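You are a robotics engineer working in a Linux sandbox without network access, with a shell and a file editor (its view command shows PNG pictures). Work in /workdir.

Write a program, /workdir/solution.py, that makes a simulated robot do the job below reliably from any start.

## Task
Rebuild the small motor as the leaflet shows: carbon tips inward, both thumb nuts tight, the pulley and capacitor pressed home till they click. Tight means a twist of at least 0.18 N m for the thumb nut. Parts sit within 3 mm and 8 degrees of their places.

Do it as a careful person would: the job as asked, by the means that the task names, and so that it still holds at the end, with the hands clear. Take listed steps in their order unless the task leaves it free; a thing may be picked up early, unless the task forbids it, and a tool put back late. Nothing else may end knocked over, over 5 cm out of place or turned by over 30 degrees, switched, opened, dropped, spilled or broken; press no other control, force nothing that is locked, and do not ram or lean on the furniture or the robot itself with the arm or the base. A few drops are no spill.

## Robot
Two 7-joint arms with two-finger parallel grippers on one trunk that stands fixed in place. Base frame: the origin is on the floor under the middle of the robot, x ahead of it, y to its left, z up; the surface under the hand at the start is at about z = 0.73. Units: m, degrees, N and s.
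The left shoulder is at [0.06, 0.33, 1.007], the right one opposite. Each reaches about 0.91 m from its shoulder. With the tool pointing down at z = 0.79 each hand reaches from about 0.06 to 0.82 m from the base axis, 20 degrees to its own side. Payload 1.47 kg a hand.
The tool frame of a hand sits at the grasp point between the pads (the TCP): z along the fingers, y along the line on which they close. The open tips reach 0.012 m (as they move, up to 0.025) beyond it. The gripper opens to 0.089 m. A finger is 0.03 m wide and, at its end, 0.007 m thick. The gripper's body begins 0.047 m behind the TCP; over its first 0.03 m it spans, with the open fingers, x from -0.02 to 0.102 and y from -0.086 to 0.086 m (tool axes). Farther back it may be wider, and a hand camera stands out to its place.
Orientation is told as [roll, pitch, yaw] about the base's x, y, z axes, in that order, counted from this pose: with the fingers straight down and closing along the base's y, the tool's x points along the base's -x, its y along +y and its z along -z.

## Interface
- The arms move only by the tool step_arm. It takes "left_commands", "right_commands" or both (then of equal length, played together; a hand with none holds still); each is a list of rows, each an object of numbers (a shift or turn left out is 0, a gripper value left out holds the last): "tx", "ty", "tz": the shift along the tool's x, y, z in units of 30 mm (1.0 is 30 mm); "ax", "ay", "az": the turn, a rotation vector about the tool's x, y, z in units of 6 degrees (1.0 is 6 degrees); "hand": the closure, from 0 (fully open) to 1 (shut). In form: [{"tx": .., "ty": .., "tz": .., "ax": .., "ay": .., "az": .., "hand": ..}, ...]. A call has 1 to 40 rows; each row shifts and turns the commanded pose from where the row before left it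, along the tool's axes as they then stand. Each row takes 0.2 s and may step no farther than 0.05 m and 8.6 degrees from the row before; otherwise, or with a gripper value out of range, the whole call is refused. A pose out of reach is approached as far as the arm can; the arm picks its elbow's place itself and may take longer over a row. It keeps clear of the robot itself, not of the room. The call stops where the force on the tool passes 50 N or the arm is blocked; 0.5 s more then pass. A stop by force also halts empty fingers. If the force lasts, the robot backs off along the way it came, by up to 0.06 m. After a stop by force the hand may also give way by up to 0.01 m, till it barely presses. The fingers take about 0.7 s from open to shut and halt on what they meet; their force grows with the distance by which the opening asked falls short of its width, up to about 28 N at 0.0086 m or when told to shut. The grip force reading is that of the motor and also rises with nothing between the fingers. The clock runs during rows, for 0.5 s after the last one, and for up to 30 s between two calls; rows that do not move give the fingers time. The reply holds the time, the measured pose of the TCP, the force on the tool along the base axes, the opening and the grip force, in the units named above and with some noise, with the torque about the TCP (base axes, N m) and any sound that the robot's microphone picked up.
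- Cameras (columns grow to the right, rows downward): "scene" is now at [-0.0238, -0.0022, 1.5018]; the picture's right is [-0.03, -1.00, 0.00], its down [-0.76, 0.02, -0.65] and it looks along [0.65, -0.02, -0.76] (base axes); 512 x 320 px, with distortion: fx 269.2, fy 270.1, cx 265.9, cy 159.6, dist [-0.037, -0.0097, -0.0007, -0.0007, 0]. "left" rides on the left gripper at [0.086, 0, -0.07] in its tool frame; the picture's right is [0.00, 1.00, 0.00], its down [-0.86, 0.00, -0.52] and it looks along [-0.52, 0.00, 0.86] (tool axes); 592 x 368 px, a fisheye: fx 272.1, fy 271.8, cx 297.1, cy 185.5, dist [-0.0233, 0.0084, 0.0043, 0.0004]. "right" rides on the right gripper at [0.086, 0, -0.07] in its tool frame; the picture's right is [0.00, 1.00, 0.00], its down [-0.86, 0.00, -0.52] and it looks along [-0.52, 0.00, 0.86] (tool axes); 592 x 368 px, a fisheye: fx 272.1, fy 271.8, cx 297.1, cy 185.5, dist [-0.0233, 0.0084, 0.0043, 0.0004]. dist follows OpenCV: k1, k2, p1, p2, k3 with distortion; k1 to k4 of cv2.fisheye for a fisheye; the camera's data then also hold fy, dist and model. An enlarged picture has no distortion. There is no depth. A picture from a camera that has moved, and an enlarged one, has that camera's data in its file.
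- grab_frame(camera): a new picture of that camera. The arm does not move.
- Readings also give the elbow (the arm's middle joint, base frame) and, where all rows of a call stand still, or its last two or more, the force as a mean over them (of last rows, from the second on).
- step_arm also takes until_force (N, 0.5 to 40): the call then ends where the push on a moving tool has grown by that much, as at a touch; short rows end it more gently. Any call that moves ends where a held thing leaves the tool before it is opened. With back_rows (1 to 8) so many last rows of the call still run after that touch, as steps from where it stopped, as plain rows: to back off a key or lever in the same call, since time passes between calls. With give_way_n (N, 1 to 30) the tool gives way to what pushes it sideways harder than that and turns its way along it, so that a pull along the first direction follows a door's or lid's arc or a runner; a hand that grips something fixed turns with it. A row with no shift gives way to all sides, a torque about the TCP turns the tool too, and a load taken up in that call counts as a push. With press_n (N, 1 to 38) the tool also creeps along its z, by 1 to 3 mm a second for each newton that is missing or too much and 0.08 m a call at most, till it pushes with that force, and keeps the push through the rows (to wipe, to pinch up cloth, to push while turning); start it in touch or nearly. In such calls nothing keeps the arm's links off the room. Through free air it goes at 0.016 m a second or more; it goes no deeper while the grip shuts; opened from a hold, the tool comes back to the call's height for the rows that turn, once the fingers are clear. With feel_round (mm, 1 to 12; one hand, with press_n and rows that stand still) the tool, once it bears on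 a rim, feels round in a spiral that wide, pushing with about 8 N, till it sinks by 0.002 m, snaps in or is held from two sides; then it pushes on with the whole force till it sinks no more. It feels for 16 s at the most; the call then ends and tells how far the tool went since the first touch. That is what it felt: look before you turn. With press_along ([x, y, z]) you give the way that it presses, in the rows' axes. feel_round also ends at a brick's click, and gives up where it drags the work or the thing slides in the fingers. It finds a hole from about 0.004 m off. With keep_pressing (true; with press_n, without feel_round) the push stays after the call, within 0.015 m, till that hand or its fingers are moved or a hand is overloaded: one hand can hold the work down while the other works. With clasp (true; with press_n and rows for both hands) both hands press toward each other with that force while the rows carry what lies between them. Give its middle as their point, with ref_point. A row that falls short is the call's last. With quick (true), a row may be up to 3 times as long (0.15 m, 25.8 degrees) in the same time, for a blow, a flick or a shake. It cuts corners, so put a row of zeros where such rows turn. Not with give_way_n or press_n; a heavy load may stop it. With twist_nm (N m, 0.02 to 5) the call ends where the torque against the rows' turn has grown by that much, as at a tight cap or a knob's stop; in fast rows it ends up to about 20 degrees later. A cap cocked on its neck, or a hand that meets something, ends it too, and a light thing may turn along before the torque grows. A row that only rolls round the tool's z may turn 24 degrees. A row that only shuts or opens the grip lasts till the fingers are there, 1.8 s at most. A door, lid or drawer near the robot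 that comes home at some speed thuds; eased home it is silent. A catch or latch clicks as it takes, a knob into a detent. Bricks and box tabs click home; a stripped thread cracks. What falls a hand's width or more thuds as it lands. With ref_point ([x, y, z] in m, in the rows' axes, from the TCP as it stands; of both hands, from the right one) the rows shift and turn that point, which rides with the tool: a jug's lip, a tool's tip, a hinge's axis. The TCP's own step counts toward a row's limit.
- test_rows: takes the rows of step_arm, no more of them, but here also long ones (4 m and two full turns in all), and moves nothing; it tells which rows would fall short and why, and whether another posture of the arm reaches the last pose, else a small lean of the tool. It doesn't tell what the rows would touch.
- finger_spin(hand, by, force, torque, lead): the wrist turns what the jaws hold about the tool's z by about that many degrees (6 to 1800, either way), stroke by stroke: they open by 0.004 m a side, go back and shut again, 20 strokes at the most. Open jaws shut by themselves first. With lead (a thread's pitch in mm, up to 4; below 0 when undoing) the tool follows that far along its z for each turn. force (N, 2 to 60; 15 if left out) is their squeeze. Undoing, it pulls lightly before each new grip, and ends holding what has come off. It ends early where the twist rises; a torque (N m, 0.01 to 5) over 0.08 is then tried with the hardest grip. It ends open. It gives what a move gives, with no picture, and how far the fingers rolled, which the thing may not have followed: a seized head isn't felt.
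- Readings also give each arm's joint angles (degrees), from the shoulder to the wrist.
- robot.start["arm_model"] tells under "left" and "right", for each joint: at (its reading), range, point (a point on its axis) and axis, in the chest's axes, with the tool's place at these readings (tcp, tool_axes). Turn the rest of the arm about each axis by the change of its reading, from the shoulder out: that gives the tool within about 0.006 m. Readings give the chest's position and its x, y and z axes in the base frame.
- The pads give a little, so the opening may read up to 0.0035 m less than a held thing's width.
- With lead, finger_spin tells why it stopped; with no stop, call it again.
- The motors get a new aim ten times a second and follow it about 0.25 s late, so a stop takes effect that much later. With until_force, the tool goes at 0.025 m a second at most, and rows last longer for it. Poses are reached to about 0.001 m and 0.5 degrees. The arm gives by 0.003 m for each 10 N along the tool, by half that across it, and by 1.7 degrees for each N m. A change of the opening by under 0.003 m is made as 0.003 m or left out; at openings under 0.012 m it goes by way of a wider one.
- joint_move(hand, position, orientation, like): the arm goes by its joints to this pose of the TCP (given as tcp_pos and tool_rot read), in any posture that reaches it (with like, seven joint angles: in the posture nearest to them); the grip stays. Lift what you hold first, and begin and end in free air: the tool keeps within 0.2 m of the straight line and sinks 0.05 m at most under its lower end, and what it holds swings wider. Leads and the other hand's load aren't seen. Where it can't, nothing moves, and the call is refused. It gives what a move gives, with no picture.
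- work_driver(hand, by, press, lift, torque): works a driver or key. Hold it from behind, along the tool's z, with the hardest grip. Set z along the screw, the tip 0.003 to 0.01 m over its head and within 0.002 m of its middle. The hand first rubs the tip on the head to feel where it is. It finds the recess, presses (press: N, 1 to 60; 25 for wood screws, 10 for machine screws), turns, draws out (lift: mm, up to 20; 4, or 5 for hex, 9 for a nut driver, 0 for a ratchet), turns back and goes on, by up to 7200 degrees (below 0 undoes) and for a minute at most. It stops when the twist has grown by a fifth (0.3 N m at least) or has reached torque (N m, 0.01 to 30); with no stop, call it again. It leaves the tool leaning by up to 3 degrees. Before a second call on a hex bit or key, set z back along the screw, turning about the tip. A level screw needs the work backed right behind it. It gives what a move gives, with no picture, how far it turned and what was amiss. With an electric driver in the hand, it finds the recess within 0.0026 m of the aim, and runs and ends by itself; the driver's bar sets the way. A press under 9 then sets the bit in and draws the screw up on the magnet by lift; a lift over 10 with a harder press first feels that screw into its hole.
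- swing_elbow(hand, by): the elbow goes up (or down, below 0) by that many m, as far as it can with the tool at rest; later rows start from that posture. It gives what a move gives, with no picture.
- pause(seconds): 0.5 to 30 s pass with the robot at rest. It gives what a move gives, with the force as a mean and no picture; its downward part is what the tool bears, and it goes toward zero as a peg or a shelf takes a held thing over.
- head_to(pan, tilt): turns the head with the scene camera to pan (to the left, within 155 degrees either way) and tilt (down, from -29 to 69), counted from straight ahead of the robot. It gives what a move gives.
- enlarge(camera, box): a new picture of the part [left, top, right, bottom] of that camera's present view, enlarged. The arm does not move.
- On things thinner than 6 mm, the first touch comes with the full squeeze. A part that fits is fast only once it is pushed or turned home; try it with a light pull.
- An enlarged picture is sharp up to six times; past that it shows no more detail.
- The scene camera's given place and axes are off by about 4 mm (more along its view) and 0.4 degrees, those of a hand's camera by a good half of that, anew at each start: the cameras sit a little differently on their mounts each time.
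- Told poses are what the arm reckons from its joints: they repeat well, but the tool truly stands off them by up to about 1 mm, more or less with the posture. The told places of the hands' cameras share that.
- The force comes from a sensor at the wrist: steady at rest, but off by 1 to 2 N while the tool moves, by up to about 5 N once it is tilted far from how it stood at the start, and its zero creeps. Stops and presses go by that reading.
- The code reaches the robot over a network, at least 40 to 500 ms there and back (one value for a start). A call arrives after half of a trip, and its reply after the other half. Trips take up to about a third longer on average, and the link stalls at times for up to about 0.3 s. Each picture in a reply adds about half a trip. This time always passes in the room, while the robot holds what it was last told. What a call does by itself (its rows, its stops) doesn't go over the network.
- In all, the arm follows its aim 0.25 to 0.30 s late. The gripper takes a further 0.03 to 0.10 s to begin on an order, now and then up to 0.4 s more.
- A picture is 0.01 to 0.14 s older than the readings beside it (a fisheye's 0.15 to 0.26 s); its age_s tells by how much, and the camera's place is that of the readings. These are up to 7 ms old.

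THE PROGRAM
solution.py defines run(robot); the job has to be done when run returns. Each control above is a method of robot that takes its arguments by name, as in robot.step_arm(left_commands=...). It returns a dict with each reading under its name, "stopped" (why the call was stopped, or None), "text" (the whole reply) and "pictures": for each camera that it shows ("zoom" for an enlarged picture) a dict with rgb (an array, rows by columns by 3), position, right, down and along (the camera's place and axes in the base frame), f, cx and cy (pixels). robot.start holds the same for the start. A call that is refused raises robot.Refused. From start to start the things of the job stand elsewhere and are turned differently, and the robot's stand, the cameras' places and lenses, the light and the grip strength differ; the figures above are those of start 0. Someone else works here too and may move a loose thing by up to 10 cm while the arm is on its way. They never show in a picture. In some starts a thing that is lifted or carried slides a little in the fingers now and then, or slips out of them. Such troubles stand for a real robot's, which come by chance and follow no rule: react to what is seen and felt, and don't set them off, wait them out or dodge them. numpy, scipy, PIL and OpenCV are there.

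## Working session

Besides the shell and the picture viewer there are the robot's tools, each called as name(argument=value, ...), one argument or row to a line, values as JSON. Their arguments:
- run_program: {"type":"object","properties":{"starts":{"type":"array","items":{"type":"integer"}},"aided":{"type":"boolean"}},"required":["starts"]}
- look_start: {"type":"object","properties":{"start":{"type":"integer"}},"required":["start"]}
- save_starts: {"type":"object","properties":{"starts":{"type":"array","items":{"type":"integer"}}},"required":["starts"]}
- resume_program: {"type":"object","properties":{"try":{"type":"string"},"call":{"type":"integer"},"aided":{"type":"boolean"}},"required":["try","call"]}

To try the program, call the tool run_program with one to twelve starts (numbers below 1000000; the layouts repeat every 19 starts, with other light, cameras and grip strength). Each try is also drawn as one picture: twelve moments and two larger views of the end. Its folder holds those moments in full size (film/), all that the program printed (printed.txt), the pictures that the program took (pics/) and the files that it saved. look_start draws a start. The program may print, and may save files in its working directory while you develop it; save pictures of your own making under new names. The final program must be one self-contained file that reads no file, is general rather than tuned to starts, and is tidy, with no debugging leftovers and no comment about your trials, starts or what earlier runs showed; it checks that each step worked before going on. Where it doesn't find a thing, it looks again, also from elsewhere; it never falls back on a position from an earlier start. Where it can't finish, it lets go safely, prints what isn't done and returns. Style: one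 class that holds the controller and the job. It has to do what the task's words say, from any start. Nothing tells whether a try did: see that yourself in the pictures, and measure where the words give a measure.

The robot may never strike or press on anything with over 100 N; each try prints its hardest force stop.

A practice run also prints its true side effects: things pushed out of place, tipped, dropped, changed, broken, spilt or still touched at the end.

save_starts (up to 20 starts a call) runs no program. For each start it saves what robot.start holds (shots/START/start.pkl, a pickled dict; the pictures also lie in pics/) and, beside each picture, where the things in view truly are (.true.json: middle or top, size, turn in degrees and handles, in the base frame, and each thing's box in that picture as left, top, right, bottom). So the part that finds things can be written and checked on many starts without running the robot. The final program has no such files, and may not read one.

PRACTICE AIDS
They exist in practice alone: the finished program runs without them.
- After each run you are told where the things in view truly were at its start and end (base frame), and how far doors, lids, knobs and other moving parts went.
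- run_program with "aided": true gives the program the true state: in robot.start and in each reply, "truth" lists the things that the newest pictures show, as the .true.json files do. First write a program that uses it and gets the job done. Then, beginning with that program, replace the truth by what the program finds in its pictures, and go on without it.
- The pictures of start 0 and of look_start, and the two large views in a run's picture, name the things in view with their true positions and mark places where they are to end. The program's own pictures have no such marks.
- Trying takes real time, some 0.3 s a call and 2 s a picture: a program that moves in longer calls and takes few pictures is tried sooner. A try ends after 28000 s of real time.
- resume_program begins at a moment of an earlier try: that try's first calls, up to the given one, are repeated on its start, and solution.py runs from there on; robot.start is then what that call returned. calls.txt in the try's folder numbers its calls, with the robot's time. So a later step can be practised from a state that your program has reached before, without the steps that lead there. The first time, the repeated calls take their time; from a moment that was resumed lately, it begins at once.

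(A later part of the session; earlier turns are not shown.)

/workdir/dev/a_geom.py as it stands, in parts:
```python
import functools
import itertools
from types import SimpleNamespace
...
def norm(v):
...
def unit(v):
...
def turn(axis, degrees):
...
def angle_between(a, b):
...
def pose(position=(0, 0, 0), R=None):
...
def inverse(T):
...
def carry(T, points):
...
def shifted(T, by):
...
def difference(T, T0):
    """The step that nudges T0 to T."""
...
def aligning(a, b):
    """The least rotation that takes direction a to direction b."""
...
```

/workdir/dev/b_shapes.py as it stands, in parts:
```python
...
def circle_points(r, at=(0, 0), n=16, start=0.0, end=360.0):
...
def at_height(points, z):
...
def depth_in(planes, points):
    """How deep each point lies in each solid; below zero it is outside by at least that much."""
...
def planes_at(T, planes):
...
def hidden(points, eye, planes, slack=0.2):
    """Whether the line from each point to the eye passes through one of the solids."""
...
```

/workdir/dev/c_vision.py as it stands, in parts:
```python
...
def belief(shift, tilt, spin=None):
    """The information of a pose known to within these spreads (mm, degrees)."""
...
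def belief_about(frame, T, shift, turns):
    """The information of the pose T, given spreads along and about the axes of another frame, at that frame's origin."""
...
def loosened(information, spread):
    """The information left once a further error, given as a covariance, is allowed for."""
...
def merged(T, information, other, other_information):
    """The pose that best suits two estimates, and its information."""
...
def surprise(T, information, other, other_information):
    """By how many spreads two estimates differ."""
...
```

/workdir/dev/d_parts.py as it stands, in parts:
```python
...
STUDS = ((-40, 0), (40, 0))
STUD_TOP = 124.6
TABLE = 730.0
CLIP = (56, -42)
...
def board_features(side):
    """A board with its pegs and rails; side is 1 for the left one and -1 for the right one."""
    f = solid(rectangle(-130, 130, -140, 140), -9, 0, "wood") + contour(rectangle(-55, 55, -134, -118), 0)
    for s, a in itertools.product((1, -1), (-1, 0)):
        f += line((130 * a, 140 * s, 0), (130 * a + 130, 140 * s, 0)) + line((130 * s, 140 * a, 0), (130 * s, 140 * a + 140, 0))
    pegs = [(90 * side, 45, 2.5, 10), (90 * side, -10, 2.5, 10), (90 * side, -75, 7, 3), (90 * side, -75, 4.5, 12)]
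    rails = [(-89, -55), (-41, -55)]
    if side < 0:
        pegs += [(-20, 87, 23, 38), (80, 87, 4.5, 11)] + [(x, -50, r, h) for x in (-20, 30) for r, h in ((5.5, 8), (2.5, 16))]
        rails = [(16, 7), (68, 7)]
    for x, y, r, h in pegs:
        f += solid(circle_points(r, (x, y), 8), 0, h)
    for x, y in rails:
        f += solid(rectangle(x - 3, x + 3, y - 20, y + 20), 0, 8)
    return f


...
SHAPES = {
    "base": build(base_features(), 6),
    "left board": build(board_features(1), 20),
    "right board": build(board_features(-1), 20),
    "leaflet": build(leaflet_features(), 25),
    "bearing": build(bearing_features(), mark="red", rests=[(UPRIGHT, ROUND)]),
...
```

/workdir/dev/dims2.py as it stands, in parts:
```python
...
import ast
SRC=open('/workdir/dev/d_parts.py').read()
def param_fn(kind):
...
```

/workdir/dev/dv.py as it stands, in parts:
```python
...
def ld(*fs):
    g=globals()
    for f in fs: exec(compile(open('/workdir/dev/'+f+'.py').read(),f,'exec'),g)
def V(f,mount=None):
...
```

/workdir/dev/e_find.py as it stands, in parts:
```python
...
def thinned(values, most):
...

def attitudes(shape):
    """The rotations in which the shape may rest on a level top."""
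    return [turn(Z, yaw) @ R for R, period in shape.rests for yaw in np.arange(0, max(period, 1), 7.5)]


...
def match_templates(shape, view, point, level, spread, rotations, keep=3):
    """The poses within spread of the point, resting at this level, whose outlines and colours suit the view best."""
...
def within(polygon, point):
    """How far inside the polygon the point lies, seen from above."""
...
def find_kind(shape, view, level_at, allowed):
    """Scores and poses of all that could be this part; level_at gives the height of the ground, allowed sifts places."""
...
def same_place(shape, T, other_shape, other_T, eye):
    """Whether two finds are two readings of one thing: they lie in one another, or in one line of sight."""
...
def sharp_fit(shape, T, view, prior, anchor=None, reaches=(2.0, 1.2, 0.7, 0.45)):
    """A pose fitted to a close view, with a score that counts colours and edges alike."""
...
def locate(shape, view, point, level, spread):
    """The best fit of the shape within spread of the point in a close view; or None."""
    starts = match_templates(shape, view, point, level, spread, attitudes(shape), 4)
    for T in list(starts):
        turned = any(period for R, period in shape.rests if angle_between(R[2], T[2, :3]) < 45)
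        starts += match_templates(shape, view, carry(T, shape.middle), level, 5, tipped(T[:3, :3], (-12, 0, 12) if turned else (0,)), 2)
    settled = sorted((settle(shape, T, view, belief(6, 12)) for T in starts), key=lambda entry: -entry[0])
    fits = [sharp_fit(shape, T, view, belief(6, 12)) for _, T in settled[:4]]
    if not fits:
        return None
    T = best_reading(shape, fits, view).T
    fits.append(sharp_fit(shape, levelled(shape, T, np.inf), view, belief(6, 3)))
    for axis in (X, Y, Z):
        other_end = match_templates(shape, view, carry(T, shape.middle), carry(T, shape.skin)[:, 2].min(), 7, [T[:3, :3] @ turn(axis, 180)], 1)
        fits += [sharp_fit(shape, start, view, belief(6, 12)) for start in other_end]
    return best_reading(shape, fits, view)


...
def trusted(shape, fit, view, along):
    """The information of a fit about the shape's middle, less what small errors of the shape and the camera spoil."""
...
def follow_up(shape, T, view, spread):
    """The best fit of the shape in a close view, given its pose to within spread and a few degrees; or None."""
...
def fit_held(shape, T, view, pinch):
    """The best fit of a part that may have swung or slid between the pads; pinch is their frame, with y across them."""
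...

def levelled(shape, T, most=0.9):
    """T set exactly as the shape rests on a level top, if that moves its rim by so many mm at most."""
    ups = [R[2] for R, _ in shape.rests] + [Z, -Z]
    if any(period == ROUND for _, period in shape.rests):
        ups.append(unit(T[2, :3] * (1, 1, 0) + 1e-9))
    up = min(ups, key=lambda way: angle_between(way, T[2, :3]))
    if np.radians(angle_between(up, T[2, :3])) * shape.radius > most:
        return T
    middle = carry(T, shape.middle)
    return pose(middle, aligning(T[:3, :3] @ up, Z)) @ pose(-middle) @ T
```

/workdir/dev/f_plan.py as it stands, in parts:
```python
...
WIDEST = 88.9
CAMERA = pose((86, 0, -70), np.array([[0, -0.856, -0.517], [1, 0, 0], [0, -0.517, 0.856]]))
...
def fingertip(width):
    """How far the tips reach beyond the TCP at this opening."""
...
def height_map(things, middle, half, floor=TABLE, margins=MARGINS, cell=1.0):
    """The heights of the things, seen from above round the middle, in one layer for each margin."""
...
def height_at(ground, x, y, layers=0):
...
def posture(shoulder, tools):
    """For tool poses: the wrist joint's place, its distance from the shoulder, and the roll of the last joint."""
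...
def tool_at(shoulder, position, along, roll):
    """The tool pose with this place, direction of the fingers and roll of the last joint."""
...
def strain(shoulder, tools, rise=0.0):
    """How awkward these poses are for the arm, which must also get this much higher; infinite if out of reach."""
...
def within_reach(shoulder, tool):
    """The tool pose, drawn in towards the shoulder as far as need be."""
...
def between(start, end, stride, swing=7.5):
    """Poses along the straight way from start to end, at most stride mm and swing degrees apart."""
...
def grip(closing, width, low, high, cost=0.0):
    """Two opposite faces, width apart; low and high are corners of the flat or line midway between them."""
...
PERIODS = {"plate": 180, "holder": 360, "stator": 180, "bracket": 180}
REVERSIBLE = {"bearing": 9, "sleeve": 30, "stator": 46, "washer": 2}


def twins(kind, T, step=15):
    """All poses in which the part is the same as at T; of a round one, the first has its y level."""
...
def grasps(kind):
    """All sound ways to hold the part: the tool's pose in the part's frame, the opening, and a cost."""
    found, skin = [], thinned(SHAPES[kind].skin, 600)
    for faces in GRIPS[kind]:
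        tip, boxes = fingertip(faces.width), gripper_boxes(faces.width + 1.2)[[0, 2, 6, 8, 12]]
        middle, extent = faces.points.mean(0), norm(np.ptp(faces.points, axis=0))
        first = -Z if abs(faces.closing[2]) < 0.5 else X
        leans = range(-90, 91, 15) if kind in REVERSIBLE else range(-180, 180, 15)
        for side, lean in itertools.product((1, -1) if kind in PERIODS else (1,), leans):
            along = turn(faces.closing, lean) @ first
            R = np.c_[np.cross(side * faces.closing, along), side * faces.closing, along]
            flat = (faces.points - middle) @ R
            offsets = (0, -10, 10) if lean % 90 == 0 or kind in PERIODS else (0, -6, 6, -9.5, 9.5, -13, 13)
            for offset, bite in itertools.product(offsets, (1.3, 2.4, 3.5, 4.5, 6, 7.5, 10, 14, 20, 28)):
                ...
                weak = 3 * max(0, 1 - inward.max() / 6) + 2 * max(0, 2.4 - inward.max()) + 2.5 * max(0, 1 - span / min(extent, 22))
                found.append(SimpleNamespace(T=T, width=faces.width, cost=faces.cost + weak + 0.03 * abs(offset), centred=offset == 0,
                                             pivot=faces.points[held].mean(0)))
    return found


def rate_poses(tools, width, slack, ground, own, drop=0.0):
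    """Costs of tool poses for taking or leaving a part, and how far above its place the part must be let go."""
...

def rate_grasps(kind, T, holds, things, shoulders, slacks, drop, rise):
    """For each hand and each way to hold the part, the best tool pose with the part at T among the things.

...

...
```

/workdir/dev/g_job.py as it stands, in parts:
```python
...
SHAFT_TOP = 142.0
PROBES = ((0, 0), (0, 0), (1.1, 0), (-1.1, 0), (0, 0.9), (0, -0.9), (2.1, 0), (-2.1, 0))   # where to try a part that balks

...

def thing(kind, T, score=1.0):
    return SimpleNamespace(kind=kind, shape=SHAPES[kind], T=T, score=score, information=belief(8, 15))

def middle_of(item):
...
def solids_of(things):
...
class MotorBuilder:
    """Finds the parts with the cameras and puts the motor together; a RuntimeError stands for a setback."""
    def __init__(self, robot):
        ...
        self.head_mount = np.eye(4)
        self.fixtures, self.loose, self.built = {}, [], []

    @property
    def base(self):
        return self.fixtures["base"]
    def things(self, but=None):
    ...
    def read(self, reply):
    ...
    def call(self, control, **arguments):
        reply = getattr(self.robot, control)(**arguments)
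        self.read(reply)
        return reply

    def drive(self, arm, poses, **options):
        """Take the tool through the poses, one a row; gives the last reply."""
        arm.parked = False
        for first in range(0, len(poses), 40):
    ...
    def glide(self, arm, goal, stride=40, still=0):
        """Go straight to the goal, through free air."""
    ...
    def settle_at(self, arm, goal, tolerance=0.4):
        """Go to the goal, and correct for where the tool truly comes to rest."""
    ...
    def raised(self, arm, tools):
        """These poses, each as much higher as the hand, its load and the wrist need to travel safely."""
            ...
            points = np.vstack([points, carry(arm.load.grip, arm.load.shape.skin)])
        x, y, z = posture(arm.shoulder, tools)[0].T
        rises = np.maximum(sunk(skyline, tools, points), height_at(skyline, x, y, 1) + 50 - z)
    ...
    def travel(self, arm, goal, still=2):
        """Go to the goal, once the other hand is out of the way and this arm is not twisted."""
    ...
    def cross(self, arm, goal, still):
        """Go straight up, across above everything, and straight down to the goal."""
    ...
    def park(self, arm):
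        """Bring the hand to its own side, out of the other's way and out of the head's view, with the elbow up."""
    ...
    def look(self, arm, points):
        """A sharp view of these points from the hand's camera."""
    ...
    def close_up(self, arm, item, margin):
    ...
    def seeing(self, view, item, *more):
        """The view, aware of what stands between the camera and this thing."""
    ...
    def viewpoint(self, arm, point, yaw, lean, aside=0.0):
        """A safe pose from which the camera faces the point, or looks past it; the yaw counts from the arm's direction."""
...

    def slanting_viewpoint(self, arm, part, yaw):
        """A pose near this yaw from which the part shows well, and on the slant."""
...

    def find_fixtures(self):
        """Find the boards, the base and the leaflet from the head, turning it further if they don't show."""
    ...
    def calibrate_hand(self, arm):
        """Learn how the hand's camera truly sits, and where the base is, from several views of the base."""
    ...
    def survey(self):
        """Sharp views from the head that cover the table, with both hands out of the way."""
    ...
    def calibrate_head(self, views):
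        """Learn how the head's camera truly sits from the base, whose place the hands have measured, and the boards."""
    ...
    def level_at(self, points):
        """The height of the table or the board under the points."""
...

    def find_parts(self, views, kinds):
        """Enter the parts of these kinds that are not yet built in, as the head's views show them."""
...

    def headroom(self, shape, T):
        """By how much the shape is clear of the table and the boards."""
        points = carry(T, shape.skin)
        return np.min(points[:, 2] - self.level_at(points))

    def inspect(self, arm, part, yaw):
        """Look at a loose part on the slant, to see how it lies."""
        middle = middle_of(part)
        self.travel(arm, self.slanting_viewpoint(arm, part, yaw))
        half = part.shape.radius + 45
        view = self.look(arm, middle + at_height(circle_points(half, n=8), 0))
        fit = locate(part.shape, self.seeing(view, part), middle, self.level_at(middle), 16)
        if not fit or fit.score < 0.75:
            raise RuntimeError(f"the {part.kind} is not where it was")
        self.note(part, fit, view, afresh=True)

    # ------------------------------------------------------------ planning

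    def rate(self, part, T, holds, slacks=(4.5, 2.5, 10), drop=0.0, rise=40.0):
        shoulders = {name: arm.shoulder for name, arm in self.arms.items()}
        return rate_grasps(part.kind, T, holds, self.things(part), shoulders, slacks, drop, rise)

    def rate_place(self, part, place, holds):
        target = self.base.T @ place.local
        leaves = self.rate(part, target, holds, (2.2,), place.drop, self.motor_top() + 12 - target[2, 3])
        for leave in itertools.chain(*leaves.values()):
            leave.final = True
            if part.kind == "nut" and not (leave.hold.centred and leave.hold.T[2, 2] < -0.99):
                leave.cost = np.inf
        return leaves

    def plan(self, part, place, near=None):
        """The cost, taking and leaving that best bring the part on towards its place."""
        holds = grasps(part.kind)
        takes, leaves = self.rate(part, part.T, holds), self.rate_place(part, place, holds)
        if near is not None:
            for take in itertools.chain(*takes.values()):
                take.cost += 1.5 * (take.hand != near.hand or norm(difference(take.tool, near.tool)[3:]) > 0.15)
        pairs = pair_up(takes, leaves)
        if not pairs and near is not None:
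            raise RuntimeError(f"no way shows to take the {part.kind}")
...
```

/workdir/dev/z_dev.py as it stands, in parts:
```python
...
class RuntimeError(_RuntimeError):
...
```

```bash
cd /workdir && cp -r dev dev_ctx4 && python - <<'E'
import re
def sub(path, old, new, count=1):
    s=open(path).read()
    assert s.count(old)>=1, (path, old[:60])
    assert count!=1 or s.count(old)==1, ('many', path, old[:60])
    open(path,'w').write(s.replace(old,new))
D='/workdir/dev/'
# parts
sub(D+'d_parts.py','''pegs += [(-20, 87, 23, 38), (80, 87, 4.5, 11)] + [(x, -50, r, h) for x in (-20, 30) for r, h in ((5.5, 8), (2.5, 16))]''',
'''pegs += [(-20, 87, 23, 38), (80, 87, 7, 4), (80, 87, 4.5, 11)]
        pegs += [(x, -50, r, h) for x in (-20, 30) for r, h in ((5.5, 8), (2.5, 16))]''')
# find
sub(D+'e_find.py','''def attitudes(shape):
    """The rotations in which the shape may rest on a level top."""
    return [turn(Z, yaw) @ R for R, period in shape.rests for yaw in np.arange(0, max(period, 1), 7.5)]
''','''def attitudes(shape, step=7.5):
    """The rotations in which the shape may rest on a level top."""
    return [turn(Z, yaw) @ R for R, period in shape.rests for yaw in np.arange(0, max(period, 1), step)]


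def foot(shape, T):
    """The height of the shape's lowest point."""
    return carry(T, shape.skin)[:, 2].min()
''')
s=open(D+'e_find.py').read().replace('carry(T, shape.skin)[:, 2].min(), ','foot(shape, T), ').replace('def levelled(shape, T, most=0.9)','def levelled(shape, T, most=1.2)')
s=s.replace('''def levelled(''','''def sits_at(shape, T, view):
    """Whether the view shows the part seated at T, and not above it, askew or not at all."""
    rises = (0, 3, 6)
    fits = [sharp_fit(shape, shifted(T, rise * Z), view, belief((0.4, 0.4, 2.5), 2.5)) for rise in rises]
    fit = max(fits, key=lambda fit: fit.score - 0.025 * abs(fit.T[2, 3] - T[2, 3]))
    return fit.score > 0.72 and fit.T[2, 3] - T[2, 3] < 2.8 and angle_between(fit.T[:3, 2], T[:3, 2]) < 5


def levelled(''')
open(D+'e_find.py','w').write(s)
# plan
s=open(D+'f_plan.py').read()
a=s.index('def rate_grasps(')
s=s[:a]+'''def rate_grasps(kind, T, holds, things, shoulders, slacks, drop, rise, misses):
    """For each hand and each way to hold the part, the best tool pose with the part at T among the things.

    The open pads pass the part by the first of the slacks that will do; poses like the misses cost more."""
    shape, alike = SHAPES[kind], twins(kind, T)
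    middle = carry(T, shape.middle)
    ground = height_map(things, middle, 330)
    own = height_map([SimpleNamespace(shape=shape, T=T)], middle, shape.radius + 8, 0.0, (1.5,))
    tools = alike @ np.array([hold.T for hold in holds])[:, None]
    widths = np.array([hold.width for hold in holds])[:, None]
    strains = {}
    for name, shoulder in shoulders.items():
        x, y, z = np.moveaxis(posture(shoulder, tools)[0], -1, 0)
        strains[name] = np.where(height_at(ground, x, y, 3) < z - 60, strain(shoulder, tools, rise), np.inf)
    near = np.isfinite(np.min(list(strains.values()), 0))
    costs, (lifts, openings) = np.full(near.shape, np.inf), np.zeros((2, *near.shape))
    for width, (rank, slack) in itertools.product(np.unique(widths), enumerate(slacks)):
        chosen = near & (widths == width) & np.isinf(costs)
        costs[chosen], lifts[chosen] = rate_poses(tools[chosen], width, slack, ground, own, drop)
        costs[chosen] += 0.7 * rank
        openings[chosen] = min(width + 2 * slack, WIDEST)
    for miss in misses:
        costs += 2.0 * (np.abs(tools[..., :3, 1] @ miss[:3, 1]) > 0.9) * (tools[..., :3, 2] @ miss[:3, 2] > 0.95)
    totals = {name: costs + strains[name] for name in shoulders}
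    return [SimpleNamespace(cost=total[i, k], tool=tools[i, k], part=alike[k], lift=lifts[i, k], hold=holds[i], hand=name,
                            opening=openings[i, k], final=False)
            for name, total in totals.items() for i, k in enumerate(total.argmin(1))]


def best_pair(takes, leaves):
    """The cost, taking and leaving of the best pair with the same hand and hold."""
    return min(((a.cost + b.cost + a.hold.cost, a, b) for a, b in zip(takes, leaves)), key=lambda pair: pair[0])


def detours(stops, leaves):
    """For each hand and hold, the best leaving at one of the stops, with all that is then still to do in its cost."""
    costs = np.array([[option.cost for option in stop] for stop in stops])
    holding, onward = np.array([leave.hold.cost for leave in leaves]), np.array([leave.cost for leave in leaves])
    for _ in range(3):
        totals = costs + (costs + holding + onward).min(1)[:, None] + REGRASP
        onward = np.minimum(onward, totals.min(0))
    return [SimpleNamespace(**{**vars(stops[k][i]), "cost": totals[k, i]}) for i, k in enumerate(totals.argmin(0))]


def spins_true(hold):
    """Whether a nut in this hold turns about the tool's axis, with the fingertips clear of the bearing beside it."""
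    return hold.T[2, 2] < -0.99 and norm(hold.T[:2, 3] + 20 * hold.T[:2, 2]) < 3 and hold.T[2, 3] - fingertip(hold.width) > 8.5
'''
s=s.replace(''', centred=offset == 0,
                                             pivot=faces.points[held].mean(0)))''',''', pivot=faces.points[held].mean(0)))''')
s=s.replace('''                found.append(SimpleNamespace(T=T, width=faces.width, cost=faces.cost + weak + 0.03 * abs(offset), pivot''','''                cost = faces.cost + weak + 0.03 * abs(offset)
                found.append(SimpleNamespace(T=T, width=faces.width, cost=cost, pivot''')
s=s.replace('''REVERSIBLE = {"bearing": 9, "sleeve": 30, "stator": 46, "washer": 2}
''','''REVERSIBLE = {"bearing": 9, "sleeve": 30, "stator": 46, "washer": 2}
REGRASP = 5.0               # the cost of setting a part down to take it anew
''')
open(D+'f_plan.py','w').write(s)

s=open(D+'g_job.py').read()
a=s.index('PROBES ='); b=s.index('def thing(')
s=s[:a]+'''PROBES = ((0, 0), (1.4, 0), (-1.4, 0), (0, 1.2), (0, -1.2), (2.7, 0), (-2.7, 0), (0, 0))   # where to try a part that balks
SETBACKS = (RuntimeError, ValueError, IndexError, cv2.error)
MOST_SETBACKS = 9           # in one step


def step(kind, at, gates, drop=0.0, yaw=0, entered=2.5, fastening=None):
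    """A part's place on the base, and the heights at which it may meet something on its way down.

    It may fall by drop, and it has found its way once it is less than entered above its seat."""
    return SimpleNamespace(kind=kind, local=pose(at, turn(Z, yaw)), gates=[gate - at[2] for gate in gates], drop=drop,
                           entered=entered, fastening=fastening)


LEAFLET = [
    step("bearing", (0, 0, 0), (4,), 1.0, entered=2.0),
    step("plate", (0, 0, 16), (STUD_TOP,), 3),
    step("holder", (0, 30.3, 21), (25,), yaw=180, entered=2.0),
    step("holder", (0, -30.3, 21), (25,), entered=2.0),
    *(step("sleeve", (*stud, 21), (STUD_TOP,), 6, entered=4) for stud in STUDS),
    step("stator", (0, 0, 40), (STUD_TOP - 11,), 3),
    step("rotor", (0, 0, 1), (25, 16, 9)),
    *(step("sleeve", (*stud, 75), (STUD_TOP,), 6, entered=4) for stud in STUDS),
    step("fan", (0, 0, 90.3), (SHAFT_TOP,), 3, entered=4),
    step("bracket", (0, 0, 105), (STUD_TOP,), 3),
    *(step("washer", (*stud, 113), (STUD_TOP,), 6) for stud in STUDS),
    step("bearing", (0, 0, 113), (SHAFT_TOP, 118), 4),
    *(step("nut", (*stud, 115), (STUD_TOP,), entered=7.8, fastening="thread") for stud in STUDS),
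    step("capacitor", (*CLIP, 0), (9,), entered=12, fastening="click"),
    step("pulley", (0, 0, 125.5), (SHAFT_TOP,), entered=9, fastening="click"),
]
KINDS = [place.kind for place in LEAFLET]


'''+s[b:]
s=s.replace('information=belief(8, 15))','information=belief(8, 15), detours=None)')
s=s.replace('''        self.fixtures, self.loose, self.built = {}, [], []
''','''        self.fixtures, self.loose, self.built = {}, [], []
        self.prepared, self.clicked = False, False
        self.setbacks, self.misses, self.doubts = 0, [], []
''')
s=s.replace('''        reply = getattr(self.robot, control)(**arguments)
        self.read(reply)
''','''        try:
            reply = getattr(self.robot, control)(**arguments)
        except self.robot.Refused as refusal:
            raise RuntimeError(f"{control} was refused: {refusal}") from refusal
        self.read(reply)
        self.clicked |= "snap" in reply["text"]
''')
a=s.index('    def slanting_viewpoint('); b=s.index('    def find_fixtures(')
s=s[:a]+'''    def slanting_viewpoint(self, arm, part, next_tool):
        """A pose from which the part shows well, on the slant, and otherwise than from the tool's next pose."""
        middle, points = middle_of(part), carry(part.T, thinned(part.shape.skin, 60))
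        others = solids_of([item for item in self.things(part) if not same_place(part.shape, part.T, item.shape, item.T, Z)])
        yaw, next_eye = posture(arm.shoulder, next_tool)[2], carry(next_tool, CAMERA[:3, 3]) + 45 * Z

        def drawbacks(choice):
            tool = self.viewpoint(arm, middle, choice[0], 31, choice[1])
            eye = carry(tool, CAMERA[:3, 3])
            crossing = max(0, -arm.side * tool[1, 3] - 150) / 50
            alike = max(0, 45 - angle_between(eye - middle, next_eye - middle)) / 12
            return (6 * hidden(points, eye, others, 1.0).mean() + abs(angle_between(eye - middle, Z) - 36) / 12 + crossing + alike
                    + abs(choice[0] - yaw) / 120 + min(strain(arm.shoulder, shifted(tool, (arm.shoulder - middle) / 500)), 20) / 2)

        yaws = np.clip(yaw, -60, 60) + np.array([0, -50, 50])
        turned, aside = sorted(itertools.product(yaws, (-210, 210)), key=drawbacks)[self.setbacks // 2 % 3]
        return self.viewpoint(arm, middle, turned, 31, aside)

'''+s[b:]
a=s.index('    def find_parts(')
s=s[:a]+'''    def headroom(self, shape, T):
        """By how much the shape is clear of what it may lie on: the table, a board, a peg's shoulder or the motor."""
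        points = carry(T, shape.skin)
        ground = self.level_at(points)
        for item in (*self.fixtures.values(), *self.built):
            for planes, corners in zip(planes_at(item.T, item.shape.planes), item.shape.corners):
                top = carry(item.T, corners)[:, 2].max()
                if top < points[:, 2].min() + 2.5:
                    under = depth_in(planes[None], at_height(points[:, :2], top - 0.7))[:, 0] > 0
                    ground = np.where(under, np.maximum(ground, top), ground)
        return np.min(points[:, 2] - ground)

    def find_parts(self, views, kinds, level_at, least=0.5):
        """Add to the loose parts those of these kinds that the views show; level_at gives the height of the ground."""
        eye, screens = views[0].T[:3, 3], solids_of([self.fixtures["leaflet"], *self.built])
        allowed = lambda point: (within(self.table, point) > 5 and not hidden(np.array([point]), eye, screens, 3)[0])
        found = [thing(kind, T, score) for kind in kinds for view in views for score, T in find_kind(SHAPES[kind], view, level_at, allowed)]
        for part in found:
            part.score -= 0.1 * sum(kind == part.kind and norm(middle_of(part) - point) < 20 for kind, point in self.doubts)
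        found, self.loose = [part for part in found if part.score > least] + self.loose, []
        for part in sorted(found, key=lambda part: -part.score):
            known = self.loose + self.built
            wanted = sum(other.kind == part.kind for other in known) < KINDS.count(part.kind)
            if wanted and not any(same_place(part.shape, part.T, other.shape, other.T, eye) for other in known):
                self.loose.append(part)

    def lacking(self, kind):
        """Whether a part of this kind is neither built in nor surely seen."""
        return sum(part.kind == kind and part.score > 0.68 for part in self.loose + self.built) < KINDS.count(kind)

    def nearer_arm(self, point):
        return min(self.arms.values(), key=lambda arm: norm(arm.shoulder - point))

    def search_motor(self, place):
        """Look from both sides for a part that has come to lie in its place, askew on it, or on the base."""
        part = thing(place.kind, self.base.T @ place.local)
        for arm in self.arms.values():
            self.travel(arm, self.slanting_viewpoint(arm, part, tool_at(arm.shoulder, middle_of(part), -Z, 0)))
            view = self.seeing(self.register(arm), part)
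            part.T = self.base.T @ place.local
            if not place.fastening and sits_at(part.shape, part.T, view):
                return self.enter(part, place.local)
            fit = locate(part.shape, view, middle_of(part) + 3 * Z, foot(part.shape, part.T) + 3, 15)
            if fit and fit.score > 0.85 and not any(item.kind == part.kind and norm(middle_of(item) - carry(fit.T, part.shape.middle)) < 12
                                                    for item in self.built):
                return self.loose.append(thing(place.kind, fit.T, fit.score))
            for level in {self.base.T[2, 3], part.T[2, 3]}:
                self.find_parts([view], [place.kind], lambda point: level, 0.8)
            if not self.lacking(place.kind):
                return

    def search_table(self, kind):
        """Look for a missing part all over the table, with the hands' cameras."""
        for aside, back in itertools.product((0, -260, -520, 260, 520), (-100, 130)):
            if not self.lacking(kind):
                return
            point = carry(self.base.T, (aside, back, 0))
            arm = self.nearer_arm(point)
            self.travel(arm, self.viewpoint(arm, point, 0, 31))
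            view = self.look(arm, point + at_height(circle_points(220, n=8), 0))
            view.blockers = view.fingers
            self.find_parts([view], [kind], self.level_at, 0.68)

    def note(self, part, fit, view, afresh=False):
        """Take a fit into what is known of a loose part: afresh, that is only about how high it lies."""
        shape, centre = part.shape, pose(part.shape.middle)
        if afresh:
            before, known = shifted(fit.T, (foot(shape, part.T) + 3 - foot(shape, fit.T)) * Z), belief((50, 50, 4), 30)
        else:
            before, known = part.T, loosened(part.information, np.linalg.inv(belief(0.5, 0.4)))
        T, part.information = merged(fit.T @ centre, trusted(shape, fit, view, 0.03 if afresh else 0.012), before @ centre, known)
        T = T @ inverse(centre)
        level = levelled(shape, T)
        gap, doubt = self.headroom(shape, level), np.linalg.inv(part.information)[:3, 2]
        if gap < 0 or (gap < 2.5 and level is not T):
            level = shifted(level, -gap * np.clip(doubt / doubt[2], -1.5, 1.5))
        part.T, part.score = level, fit.score

    def inspect(self, arm, part, next_tool):
        """Look at a loose part on the slant, to see how it lies."""
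        middle = middle_of(part)
        self.travel(arm, self.slanting_viewpoint(arm, part, next_tool))
        view = self.look(arm, middle + at_height(circle_points(part.shape.radius + 45, n=8), 0))
        fit = locate(part.shape, self.seeing(view, part), middle, foot(part.shape, part.T), 16)
        if not fit or fit.score < 0.75:
            self.doubts.append((part.kind, middle))
            raise RuntimeError(f"the {part.kind} is not where it was")
        self.note(part, fit, view, afresh=True)

    def sight(self, arm):
        """Measure how the held part sits in the fingers."""
        part = arm.load
        if not self.holds(arm):
            raise RuntimeError(f"the {part.kind} has slipped out of the fingers")
        part.T, pinch, centre = arm.tool @ part.grip, arm.tool @ part.pinch, pose(part.shape.middle)
        view = self.seeing(self.close_up(arm, part, 8), part)
        fit = fit_held(part.shape, part.T, view, pinch)
        if fit.support < 0.35:
            raise RuntimeError(f"the {part.kind} does not show in the fingers")
        seen, taken = (fit.T @ centre, trusted(part.shape, fit, view, 0.012)), arm.tool @ part.taken @ centre
        known = belief_about(pinch, taken, (1.5, 0.5, 0.6), (0.7, 4, 0.7))
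        if surprise(*seen, taken, known) > 3.5:
            known = belief_about(pinch, taken, (8, 0.5, 8), (1.5, 20, 1.5))
        part.T = merged(*seen, taken, known)[0] @ inverse(centre)
        part.grip = inverse(arm.tool) @ part.T

    def register(self, arm):
        """Measure the base, and with it the motor; gives the view."""
        base, load = self.base, [arm.load] if arm.load else []
        points = np.vstack([carry(item.T, thinned(item.shape.skin, 80)) for item in (base, *self.built)])
        view = self.look(arm, points)
        starts = [shifted(base.T, by) for by in (0 * X, 2 * X, -2 * X, 2 * Y, -2 * Y)]
        fit = self.fit_base(starts, self.seeing(view, base, *load))
        if fit.support < 0.35:
            view = self.look(arm, points + 110 * unit((points - middle_of(base)) * (1, 1, 0)))
            view.blockers = view.fingers
            rotations = [turn(Z, yaw) @ base.T[:3, :3] for yaw in range(-45, 46, 3)]
            fit = max(fit, self.fit_base(match_templates(base.shape, view, middle_of(base), TABLE + 1.5, 110, rotations), view),
                      key=lambda fit: fit.support)
        if fit.support < 0.3:
            raise RuntimeError("the base is not where it was")
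        base.T = fit.T
        for item in self.built:
            item.T = base.T @ item.local
        return view

    def fit_base(self, starts, view):
        """The first good fit of the base from these starts, or else the best."""
        fits = []
        for T in starts:
            level = pose(T[:3, 3], aligning(T[:3, 2], Z) @ T[:3, :3])
            fits.append(sharp_fit(self.base.shape, T, view, belief((2, 2, 0.7), 0.15, 1), level, (3.0, 2.0, 1.2, 0.7, 0.5)))
            if fits[-1].support > 0.7:
                break
        return max(fits, key=lambda fit: fit.support, default=SimpleNamespace(support=0.0))

    def seated(self, arm, part):
        """Whether the part shows at its place, from where the hand is or else on the slant."""
        for slanting in (False, True):
            if slanting:
                self.travel(arm, self.slanting_viewpoint(arm, part, arm.tool))
            view = self.register(arm)
            part.T = self.base.T @ part.local
            if sits_at(part.shape, part.T, self.seeing(view, part)):
                return True
        return False

    # ------------------------------------------------------------ planning

    def rate(self, part, T, holds, slacks=(4.5, 2.5, 10), drop=0.0, rise=40.0, misses=()):
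        shoulders = {name: arm.shoulder for name, arm in self.arms.items()}
        return rate_grasps(part.kind, T, holds, self.things(part), shoulders, slacks, drop, rise, misses)

    def motor_top(self):
        return max(carry(item.T, item.shape.skin)[:, 2].max() for item in (self.base, *self.built))

    def rate_place(self, part, place, holds):
        target = self.base.T @ place.local
        leaves = self.rate(part, target, holds, (2.2,), place.drop, self.motor_top() + 12 - target[2, 3])
        for leave in leaves:
            leave.final = True
            if place.fastening == "thread" and not spins_true(leave.hold):
                leave.cost = np.inf
        return leaves

    def free_spots(self, part):
        """Bare, flat places in front of the base and to each side of it, where the part can be set down."""
        ground = height_map(self.things(part), self.base.T[:2, 3], 750, TABLE, (0,), 5.0)
        heights = ground.layers[0].reshape(ground.size, -1)
        points = np.dstack([ground.origin + ground.cell * (np.moveaxis(np.indices(heights.shape), 0, -1) + 0.5), heights])
        inland = np.zeros(heights.shape, np.uint8)
        cv2.fillConvexPoly(inland, np.int32((self.table[:, ::-1] - ground.origin[::-1]) / ground.cell), 1)
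        flat = cv2.morphologyEx(heights, cv2.MORPH_GRADIENT, np.ones((3, 3))) < 1
        room = ground.cell * ndimage.distance_transform_edt(flat & (inland > 0) & (heights < self.level_at(points) + 1))
        merits = [np.minimum(room, 100) - 0.15 * norm(points - carry(self.base.T, seed)) for seed in ((0, -120, 0), (-300, 0, 0), (300, 0, 0))]
        best = {np.unravel_index(merit.argmax(), merit.shape) for merit in merits}
        return [points[index] for index in best if room[index] > min(part.shape.radius + 5, room.max() - 1)]

    def stops(self, part, holds, drop=0.0):
        """The leavings for each way in which the part can rest on each free spot; those that may topple or roll off cost more."""
        found, shape = [], part.shape
        for spot, R in itertools.product(self.free_spots(part), attitudes(shape, 45)):
            T = pose(spot - R @ shape.middle, R)
            T = shifted(T, (spot[2] - foot(shape, T)) * Z)
            rolls = part.kind not in PERIODS and abs(R[2, 2]) < 0.5
            risk = 8 * (carry(T, shape.middle)[2] > spot[2] + 45) + 3 * rolls * abs(R[1, 2]) * (within(self.table, spot) < 130)
            found.append(self.rate(part, T, holds, (4.5,), drop))
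            for leave in found[-1]:
                leave.cost += risk
        return found

    def plan(self, part, place, near=None):
        """The cost, taking and leaving that best bring the part on towards its place; near is the taking planned before."""
        holds = grasps(part.kind)
        takes, leaves = self.rate(part, part.T, holds, misses=self.misses), self.rate_place(part, place, holds)
        if near is None:
            cost, take, leave = best_pair(takes, leaves)
            return (cost, take, leave) if cost < np.inf else (20.0, self.plain_take(part), None)
        for take in takes:
            take.cost += 1.5 * (take.hand != near.hand or norm(difference(take.tool, near.tool)[3:]) > 0.15)
        best = best_pair(takes, leaves)
        if best[0] > REGRASP + 4:
            part.detours = part.detours or detours(self.stops(part, holds), leaves)
            best = min(best, best_pair(takes, part.detours), key=lambda pair: pair[0])
        if best[0] == np.inf:
            raise RuntimeError(f"no way shows to take the {part.kind}")
        return best

    def plain_take(self, part):
        """The nearer hand, straight above the part."""
        arm = self.nearer_arm(middle_of(part))
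        return SimpleNamespace(hand=arm.name, tool=tool_at(arm.shoulder, middle_of(part), -Z, 0))

    def present_hold(self, arm):
        return SimpleNamespace(**{**vars(arm.load.hold), "T": inverse(arm.load.grip)})

    # ------------------------------------------------------------ handling

    def holds(self, arm):
        """Whether the fingers are still kept apart by their load."""
        return arm.width > arm.opening + 3

    def hover(self, part, place):
        """Measure the part from two sides, ending above it; gives the taking and the leaving."""
        _, take, _ = self.plan(part, place)
        self.inspect(self.arms[take.hand], part, take.tool)
        _, take, _ = self.plan(part, place, take)
        for _ in range(4):
            arm = self.arms[take.hand]
            arm.opening = take.opening
            top = carry(part.T, part.shape.skin)[:, 2].max()
            self.travel(arm, shifted(take.tool, max(35, top + 35 - take.tool[2, 3]) * Z))
            view = self.seeing(self.close_up(arm, part, 12), part)
            fit = follow_up(part.shape, part.T, view, 12)
            if fit.score < 0.7:
                break
            self.note(part, fit, view)
            _, take, leave = self.plan(part, place, take)
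            if take.hand == arm.name and norm(difference(take.tool, arm.aim)[3:]) < 0.15:
                return take, leave
        self.misses.append(take.tool)
        raise RuntimeError(f"the {part.kind} does not lie as it did")

    def pick(self, part, take):
        """Come down round the part and close the fingers on it."""
        arm = self.arms[take.hand]
        arm.opening = take.opening
        self.misses.append(take.tool)
        self.settle_at(arm, shifted(take.tool, (arm.aim[2, 3] - take.tool[2, 3]) * Z), 1.0)
        near = shifted(take.tool, 3 * Z)
        if self.drive(arm, between(arm.aim, near, 5) + between(near, take.tool, 1.5), until_force=6)["stopped"]:
            if arm.tool[2, 3] > take.tool[2, 3] + 2.5:
                raise RuntimeError(f"the fingers met something on their way to the {part.kind}")
            self.glide(arm, shifted(arm.tool, Z))
        self.grip(arm, take.hold.width - 10)
        if not -4 < arm.width - take.hold.width < 2:
            self.grip(arm, take.opening)
            raise RuntimeError(f"the fingers did not close on the {part.kind}")
        part.hold, part.taken = take.hold, shifted(inverse(take.tool) @ part.T, (inverse(arm.tool) @ take.tool)[:3, 3] * (1, 0, 1))
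        up = unit(arm.tool[2, :3] * (1, 0, 1))
        part.grip, part.pinch = part.taken, pose(carry(inverse(take.hold.T), take.hold.pivot), np.c_[np.cross(Y, up), Y, up])
        self.misses.pop()
        self.loose = [other for other in self.loose if other is not part]
        arm.load = part

    def release(self, arm, opening):
        """Open the fingers, and draw the hand straight up."""
        self.grip(arm, opening)
        arm.load = None
        self.glide(arm, within_reach(arm.shoulder, self.raised(arm, arm.aim[None])[0]), 25, still=2)

    def set_down(self, arm, leave):
        """Lay the held part on a free spot, by feel."""
        part, near = arm.load, shifted(leave.tool, (leave.lift + 7) * Z)
        self.travel(arm, shifted(near, 30 * Z), still=1)
        self.drive(arm, between(arm.aim, near, 4) + between(near, shifted(near, -9 * Z), 1.2), until_force=4)
        part.T, held = arm.tool @ part.grip, self.holds(arm)
        part.T = shifted(part.T, -self.headroom(part.shape, part.T) * Z)
        self.release(arm, leave.opening)
        if not held:
            raise RuntimeError(f"the {part.kind} has slipped out of the fingers")
        self.loose.append(part)

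    def lower(self, arm, seat, place, end):
        """Lower the held part by feel towards end mm above its seat, easing it where it binds; gives how far above it stays."""
        free = arm.force
        for _ in range(4):
            heights = [arm.aim[2, 3] - seat[2, 3]]
            while len(heights) == 1 or heights[-1] > end:
                slow = any(-4 < heights[-1] - gate < 8 for gate in (*place.gates, end))
                heights.append(max(heights[-1] - (1.5 if slow else 5), end))
            stopped = self.drive(arm, [shifted(seat, height * self.base.T[:3, 2]) for height in heights[1:]], until_force=6)["stopped"]
            short = arm.tool[2, 3] - seat[2, 3]
            if not stopped or not max(place.entered, end + 1.5) < short < place.gates[0] - 7:
                break
            seat = shifted(seat, (arm.tool[:3, 3] - seat[:3, 3] + np.clip(0.15 * (arm.force - free), -0.8, 0.8)) * (1, 1, 0))
        return short

    def come_over(self, arm, leave, place):
        """Bring the held part over the motor, measure both, and plan anew if it has slid in the fingers; gives the leaving."""
        part = arm.load
        leave.part = leave.tool @ part.taken
        for _ in range(2):
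            local = inverse(self.base.T) @ leave.part
            above = shifted(leave.tool, (self.motor_top() + 10 - foot(part.shape, leave.part)) * Z)
            self.travel(arm, shifted(above, -unit(above[:3, 0] * (1, 1, 0)) * 25))
            self.register(arm)
            self.sight(arm)
            slid = difference(leave.tool @ part.grip @ pose(part.shape.middle), leave.part @ pose(part.shape.middle))
            if norm(slid[:3]) < 3 and norm(slid[3:]) < 0.1:
                part.local = local
                return leave
            leaves = self.rate_place(part, place, [self.present_hold(arm)])
            leave = next(leave for leave in leaves if leave.hand == arm.name)
            if leave.cost == np.inf:
                break
        raise RuntimeError(f"the {part.kind} has slid too far in the fingers")

    def insert(self, arm, leave, place):
        """Lower the held part onto its seat; where it balks, measure it again and try a little to one side."""
        part = arm.load
        for attempt, (ahead, aside) in enumerate(PROBES):
            if attempt:
                self.sight(arm)
            seat = self.base.T @ part.local @ inverse(part.grip)
            across = unit(seat[:3, 1] * (1, 1, 0))
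            seat = shifted(seat, ahead * np.cross(across, Z) + aside * across)
            if not attempt:
                self.glide(arm, shifted(seat, (arm.aim[2, 3] - seat[2, 3]) * Z))
            self.settle_at(arm, shifted(seat, (place.gates[0] + 6) * self.base.T[:3, 2]))
            self.clicked = False
            short = self.lower(arm, seat, place, leave.lift if leave.lift > 0.5 else -2)
            entered = short < max(place.entered, leave.lift + 1.3, 4.5 * (attempt == len(PROBES) - 1))
            if not self.holds(arm):
                raise RuntimeError(f"the {part.kind} has slipped out of the fingers")
            if entered and (place.fastening != "click" or self.press_home(arm)):
                return
            self.glide(arm, shifted(arm.aim, (seat[2, 3] + place.gates[0] + 6 - arm.aim[2, 3]) * Z), 5, still=1)
        raise RuntimeError(f"the {part.kind} does not go home")

    def press_home(self, arm):
        """Press the held part down; whether it has clicked, or else withstands a light pull."""
        for force in (30, 38):
            if not self.clicked:
                self.drive(arm, [arm.aim] * 10, press_n=force, press_along=(-arm.aim[2, :3]).tolist())
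                arm.aim = arm.tool
        if not self.clicked:
            self.drive(arm, between(arm.aim, shifted(arm.aim, 16 * Z), 1), until_force=max(arm.force[2], 0) / 2 + 8)
        return self.clicked or arm.force[2] < -4

    def screw_down(self, arm, place):
        """Spin the nut down its stud; whether the twist has risen to that of a tight nut, and not just on the way."""
        over_stud = lambda tips: pose(carry(self.base.T, (*place.local[:2, 3], tips + fingertip(arm.load.hold.width))),
                                      aligning(arm.tool[:3, 2], -self.base.T[:3, 2]) @ arm.tool[:3, :3])
        rolled, stalls = 0, 0
        for call in range(8):
            astray = difference(arm.tool, over_stud(126))
            if call or norm(astray[:2]) > 1.5 or norm(astray[3:]) > 0.04:
                self.grip(arm, 34)
                self.settle_at(arm, over_stud(126 if call else 129), 0.6)
            reply = self.call("finger_spin", hand=arm.name, by=1800, force=15, torque=0.3, lead=1.0)
            arm.aim, arm.opening = arm.tool, 34
            rolled += abs(reply.get("fingers rolled", 0))
            stalls = stalls + 1 if "twist" in (reply["stopped"] or "") else 0
            if stalls > 1 or (stalls and rolled > 1900):
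                return True
        return False

    def enter(self, part, local):
        part.local, part.T, part.score = local, self.base.T @ local, 1.0
        self.built.append(part)
        self.setbacks, self.misses = 0, []

    def put(self, arm, leave, place):
        """Set the held part in its place, fasten it if it is of that kind, and make sure that it sits."""
        part = arm.load
        leave = self.come_over(arm, leave, place)
        self.insert(arm, leave, place)
        fast = place.fastening != "thread" or self.screw_down(arm, place)
        self.release(arm, max(leave.opening, arm.opening))
        if not fast or not (self.clicked and place.fastening == "click" or self.seated(arm, part)):
            raise RuntimeError(f"the {part.kind} does not sit in its place")
        self.enter(part, part.local)

    # ------------------------------------------------------------ the whole job

    def prepare(self):
        for arm in self.arms.values():
            self.park(arm)
        self.find_fixtures()
        for arm in self.arms.values():
            self.calibrate_hand(arm)
        views = self.survey()
        self.calibrate_head(views)
        self.find_parts(views, set(KINDS), self.level_at)
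        self.prepared = True

    def fit(self, place):
        """Do one step of the leaflet, setting the part down on the way where it has to be held otherwise."""
        parts = [part for part in self.loose if part.kind == place.kind and part.score > 0.68 - 0.1 * self.setbacks]
        if not parts:
            raise RuntimeError(f"no {place.kind} is to be seen")
        part = min(parts, key=lambda part: self.plan(part, place)[0] - 3 * part.score - 50 * self.on_motor(part))
        for _ in range(4):
            take, leave = self.hover(part, place)
            self.pick(part, take)
            if leave.final:
                return self.put(self.arms[take.hand], leave, place)
            self.set_down(self.arms[take.hand], leave)
        raise RuntimeError(f"the {part.kind} can't be brought into a hold that suits its place")

    def on_motor(self, part):
        return bool((np.abs(carry(inverse(self.base.T), middle_of(part))[:2]) < (75, 60)).all())

    def free_hands(self):
        """Set down whatever a hand still holds."""
        for arm in self.arms.values():
            arm.aim = arm.tool
            if arm.load and self.holds(arm):
                stops = self.stops(arm.load, [self.present_hold(arm), arm.load.hold], drop=10)
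                leave = min((leave for leave in itertools.chain(*stops) if leave.hand == arm.name), key=lambda leave: leave.cost)
                if leave.cost == np.inf:
                    raise RuntimeError(f"there is no room to set the {arm.load.kind} down")
                self.set_down(arm, leave)
            arm.load = None

    def recover(self):
        """After a setback: free the hands, and find all the remaining parts anew."""
        place = LEAFLET[len(self.built)]
        self.free_hands()
        views, self.loose = self.survey(), []
        self.find_parts(views, set(KINDS[len(self.built):]), self.level_at)
        if self.lacking(place.kind):
            self.search_motor(place)
            self.search_table(place.kind)

    def withdraw(self):
        """Let go of any load on firm ground, and take both hands clear of the work."""
        with contextlib.suppress(*SETBACKS):
            self.free_hands()
        for arm in self.arms.values():
            with contextlib.suppress(*SETBACKS):
                if arm.load:
                    self.drive(arm, between(arm.aim, shifted(arm.aim, (TABLE - arm.aim[2, 3]) * Z), 4), until_force=5)
                    self.release(arm, arm.load.hold.width + 8)
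                if not arm.parked:
                    self.park(arm)

    def run(self):
        trouble = None
        while len(self.built) < len(LEAFLET) and self.setbacks <= MOST_SETBACKS:
            try:
                if not self.prepared:
                    self.prepare()
                elif trouble:
                    self.recover()
                else:
                    self.fit(LEAFLET[len(self.built)])
                trouble = None
            except SETBACKS as setback:
                trouble = setback
                self.setbacks += 1
        self.withdraw()
        if len(self.built) < len(LEAFLET):
            print(f"Not done, because {trouble}. Still to fit: {', '.join(KINDS[len(self.built):])}.")


def run(robot):
    MotorBuilder(robot).run()
'''
s=s.replace('''        x, y, z = posture(arm.shoulder, tools)[0].T''','''        x, y, z = posture(arm.shoulder, tools)[0].T''')
open(D+'g_job.py','w').write(s)
sub(D+'a_geom.py','import functools\n','import contextlib\nimport functools\n')
E
cat dev/dv.py
```

```text
import pickle,sys,inspect,time,glob,os,json
def ld(*fs):
    g=globals()
    for f in fs: exec(compile(open('/workdir/dev/'+f+'.py').read(),f,'exec'),g)
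def V(f,mount=None):
    p=pickle.load(open(f if f.endswith('.pkl') else '/workdir/runs/'+f+'.pkl','rb')); v=read_view(p) if mount is None else read_view(p,mount); v.pic=p; return v
def draw(v,items,crop=None,size=None,pad=1.15):
    im=(255*(v.rgb/255)**0.8).astype('u1')[:,:,::-1].copy()
    k=1.0;o=np.zeros(2)
    if crop is not None:
        sh,T=items[crop][:2]; c,d=project(v,carry(T,sh.middle)); r=sh.radius*pad*v.f/d
        size=size or 400; k=size/(2*r); o=c-r
        im=cv2.warpAffine(im,np.array([[k,0,-k*o[0]],[0,k,-k*o[1]]]),(size,size),flags=cv2.INTER_CUBIC)
    for it in items:
        sh,T=it[:2]
        p,t,s=seen_edges(sh,T,v); uv=(project(v,carry(T,p[s]))[0]-o)*k
        for a in uv: cv2.circle(im,(int(a[0]*16),int(a[1]*16)),int(16*(1 if crop is not None else 0.5)),it[2] if len(it)>2 else (255,0,255),-1,cv2.LINE_AA,4)
    return im
def sheet(ims,cols,out='/tmp/m.png',labels=None):
    h=max(i.shape[0] for i in ims); w=max(i.shape[1] for i in ims); M=np.zeros((-(-len(ims)//cols)*h,cols*w,3),'u1')
    for k,i in enumerate(ims):
        y,x=k//cols*h,k%cols*w; M[y:y+i.shape[0],x:x+i.shape[1]]=i
        if labels: cv2.putText(M,str(labels[k]),(x+3,y+12),0,0.42,(0,255,255),1)
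    cv2.imwrite(out,M)
```

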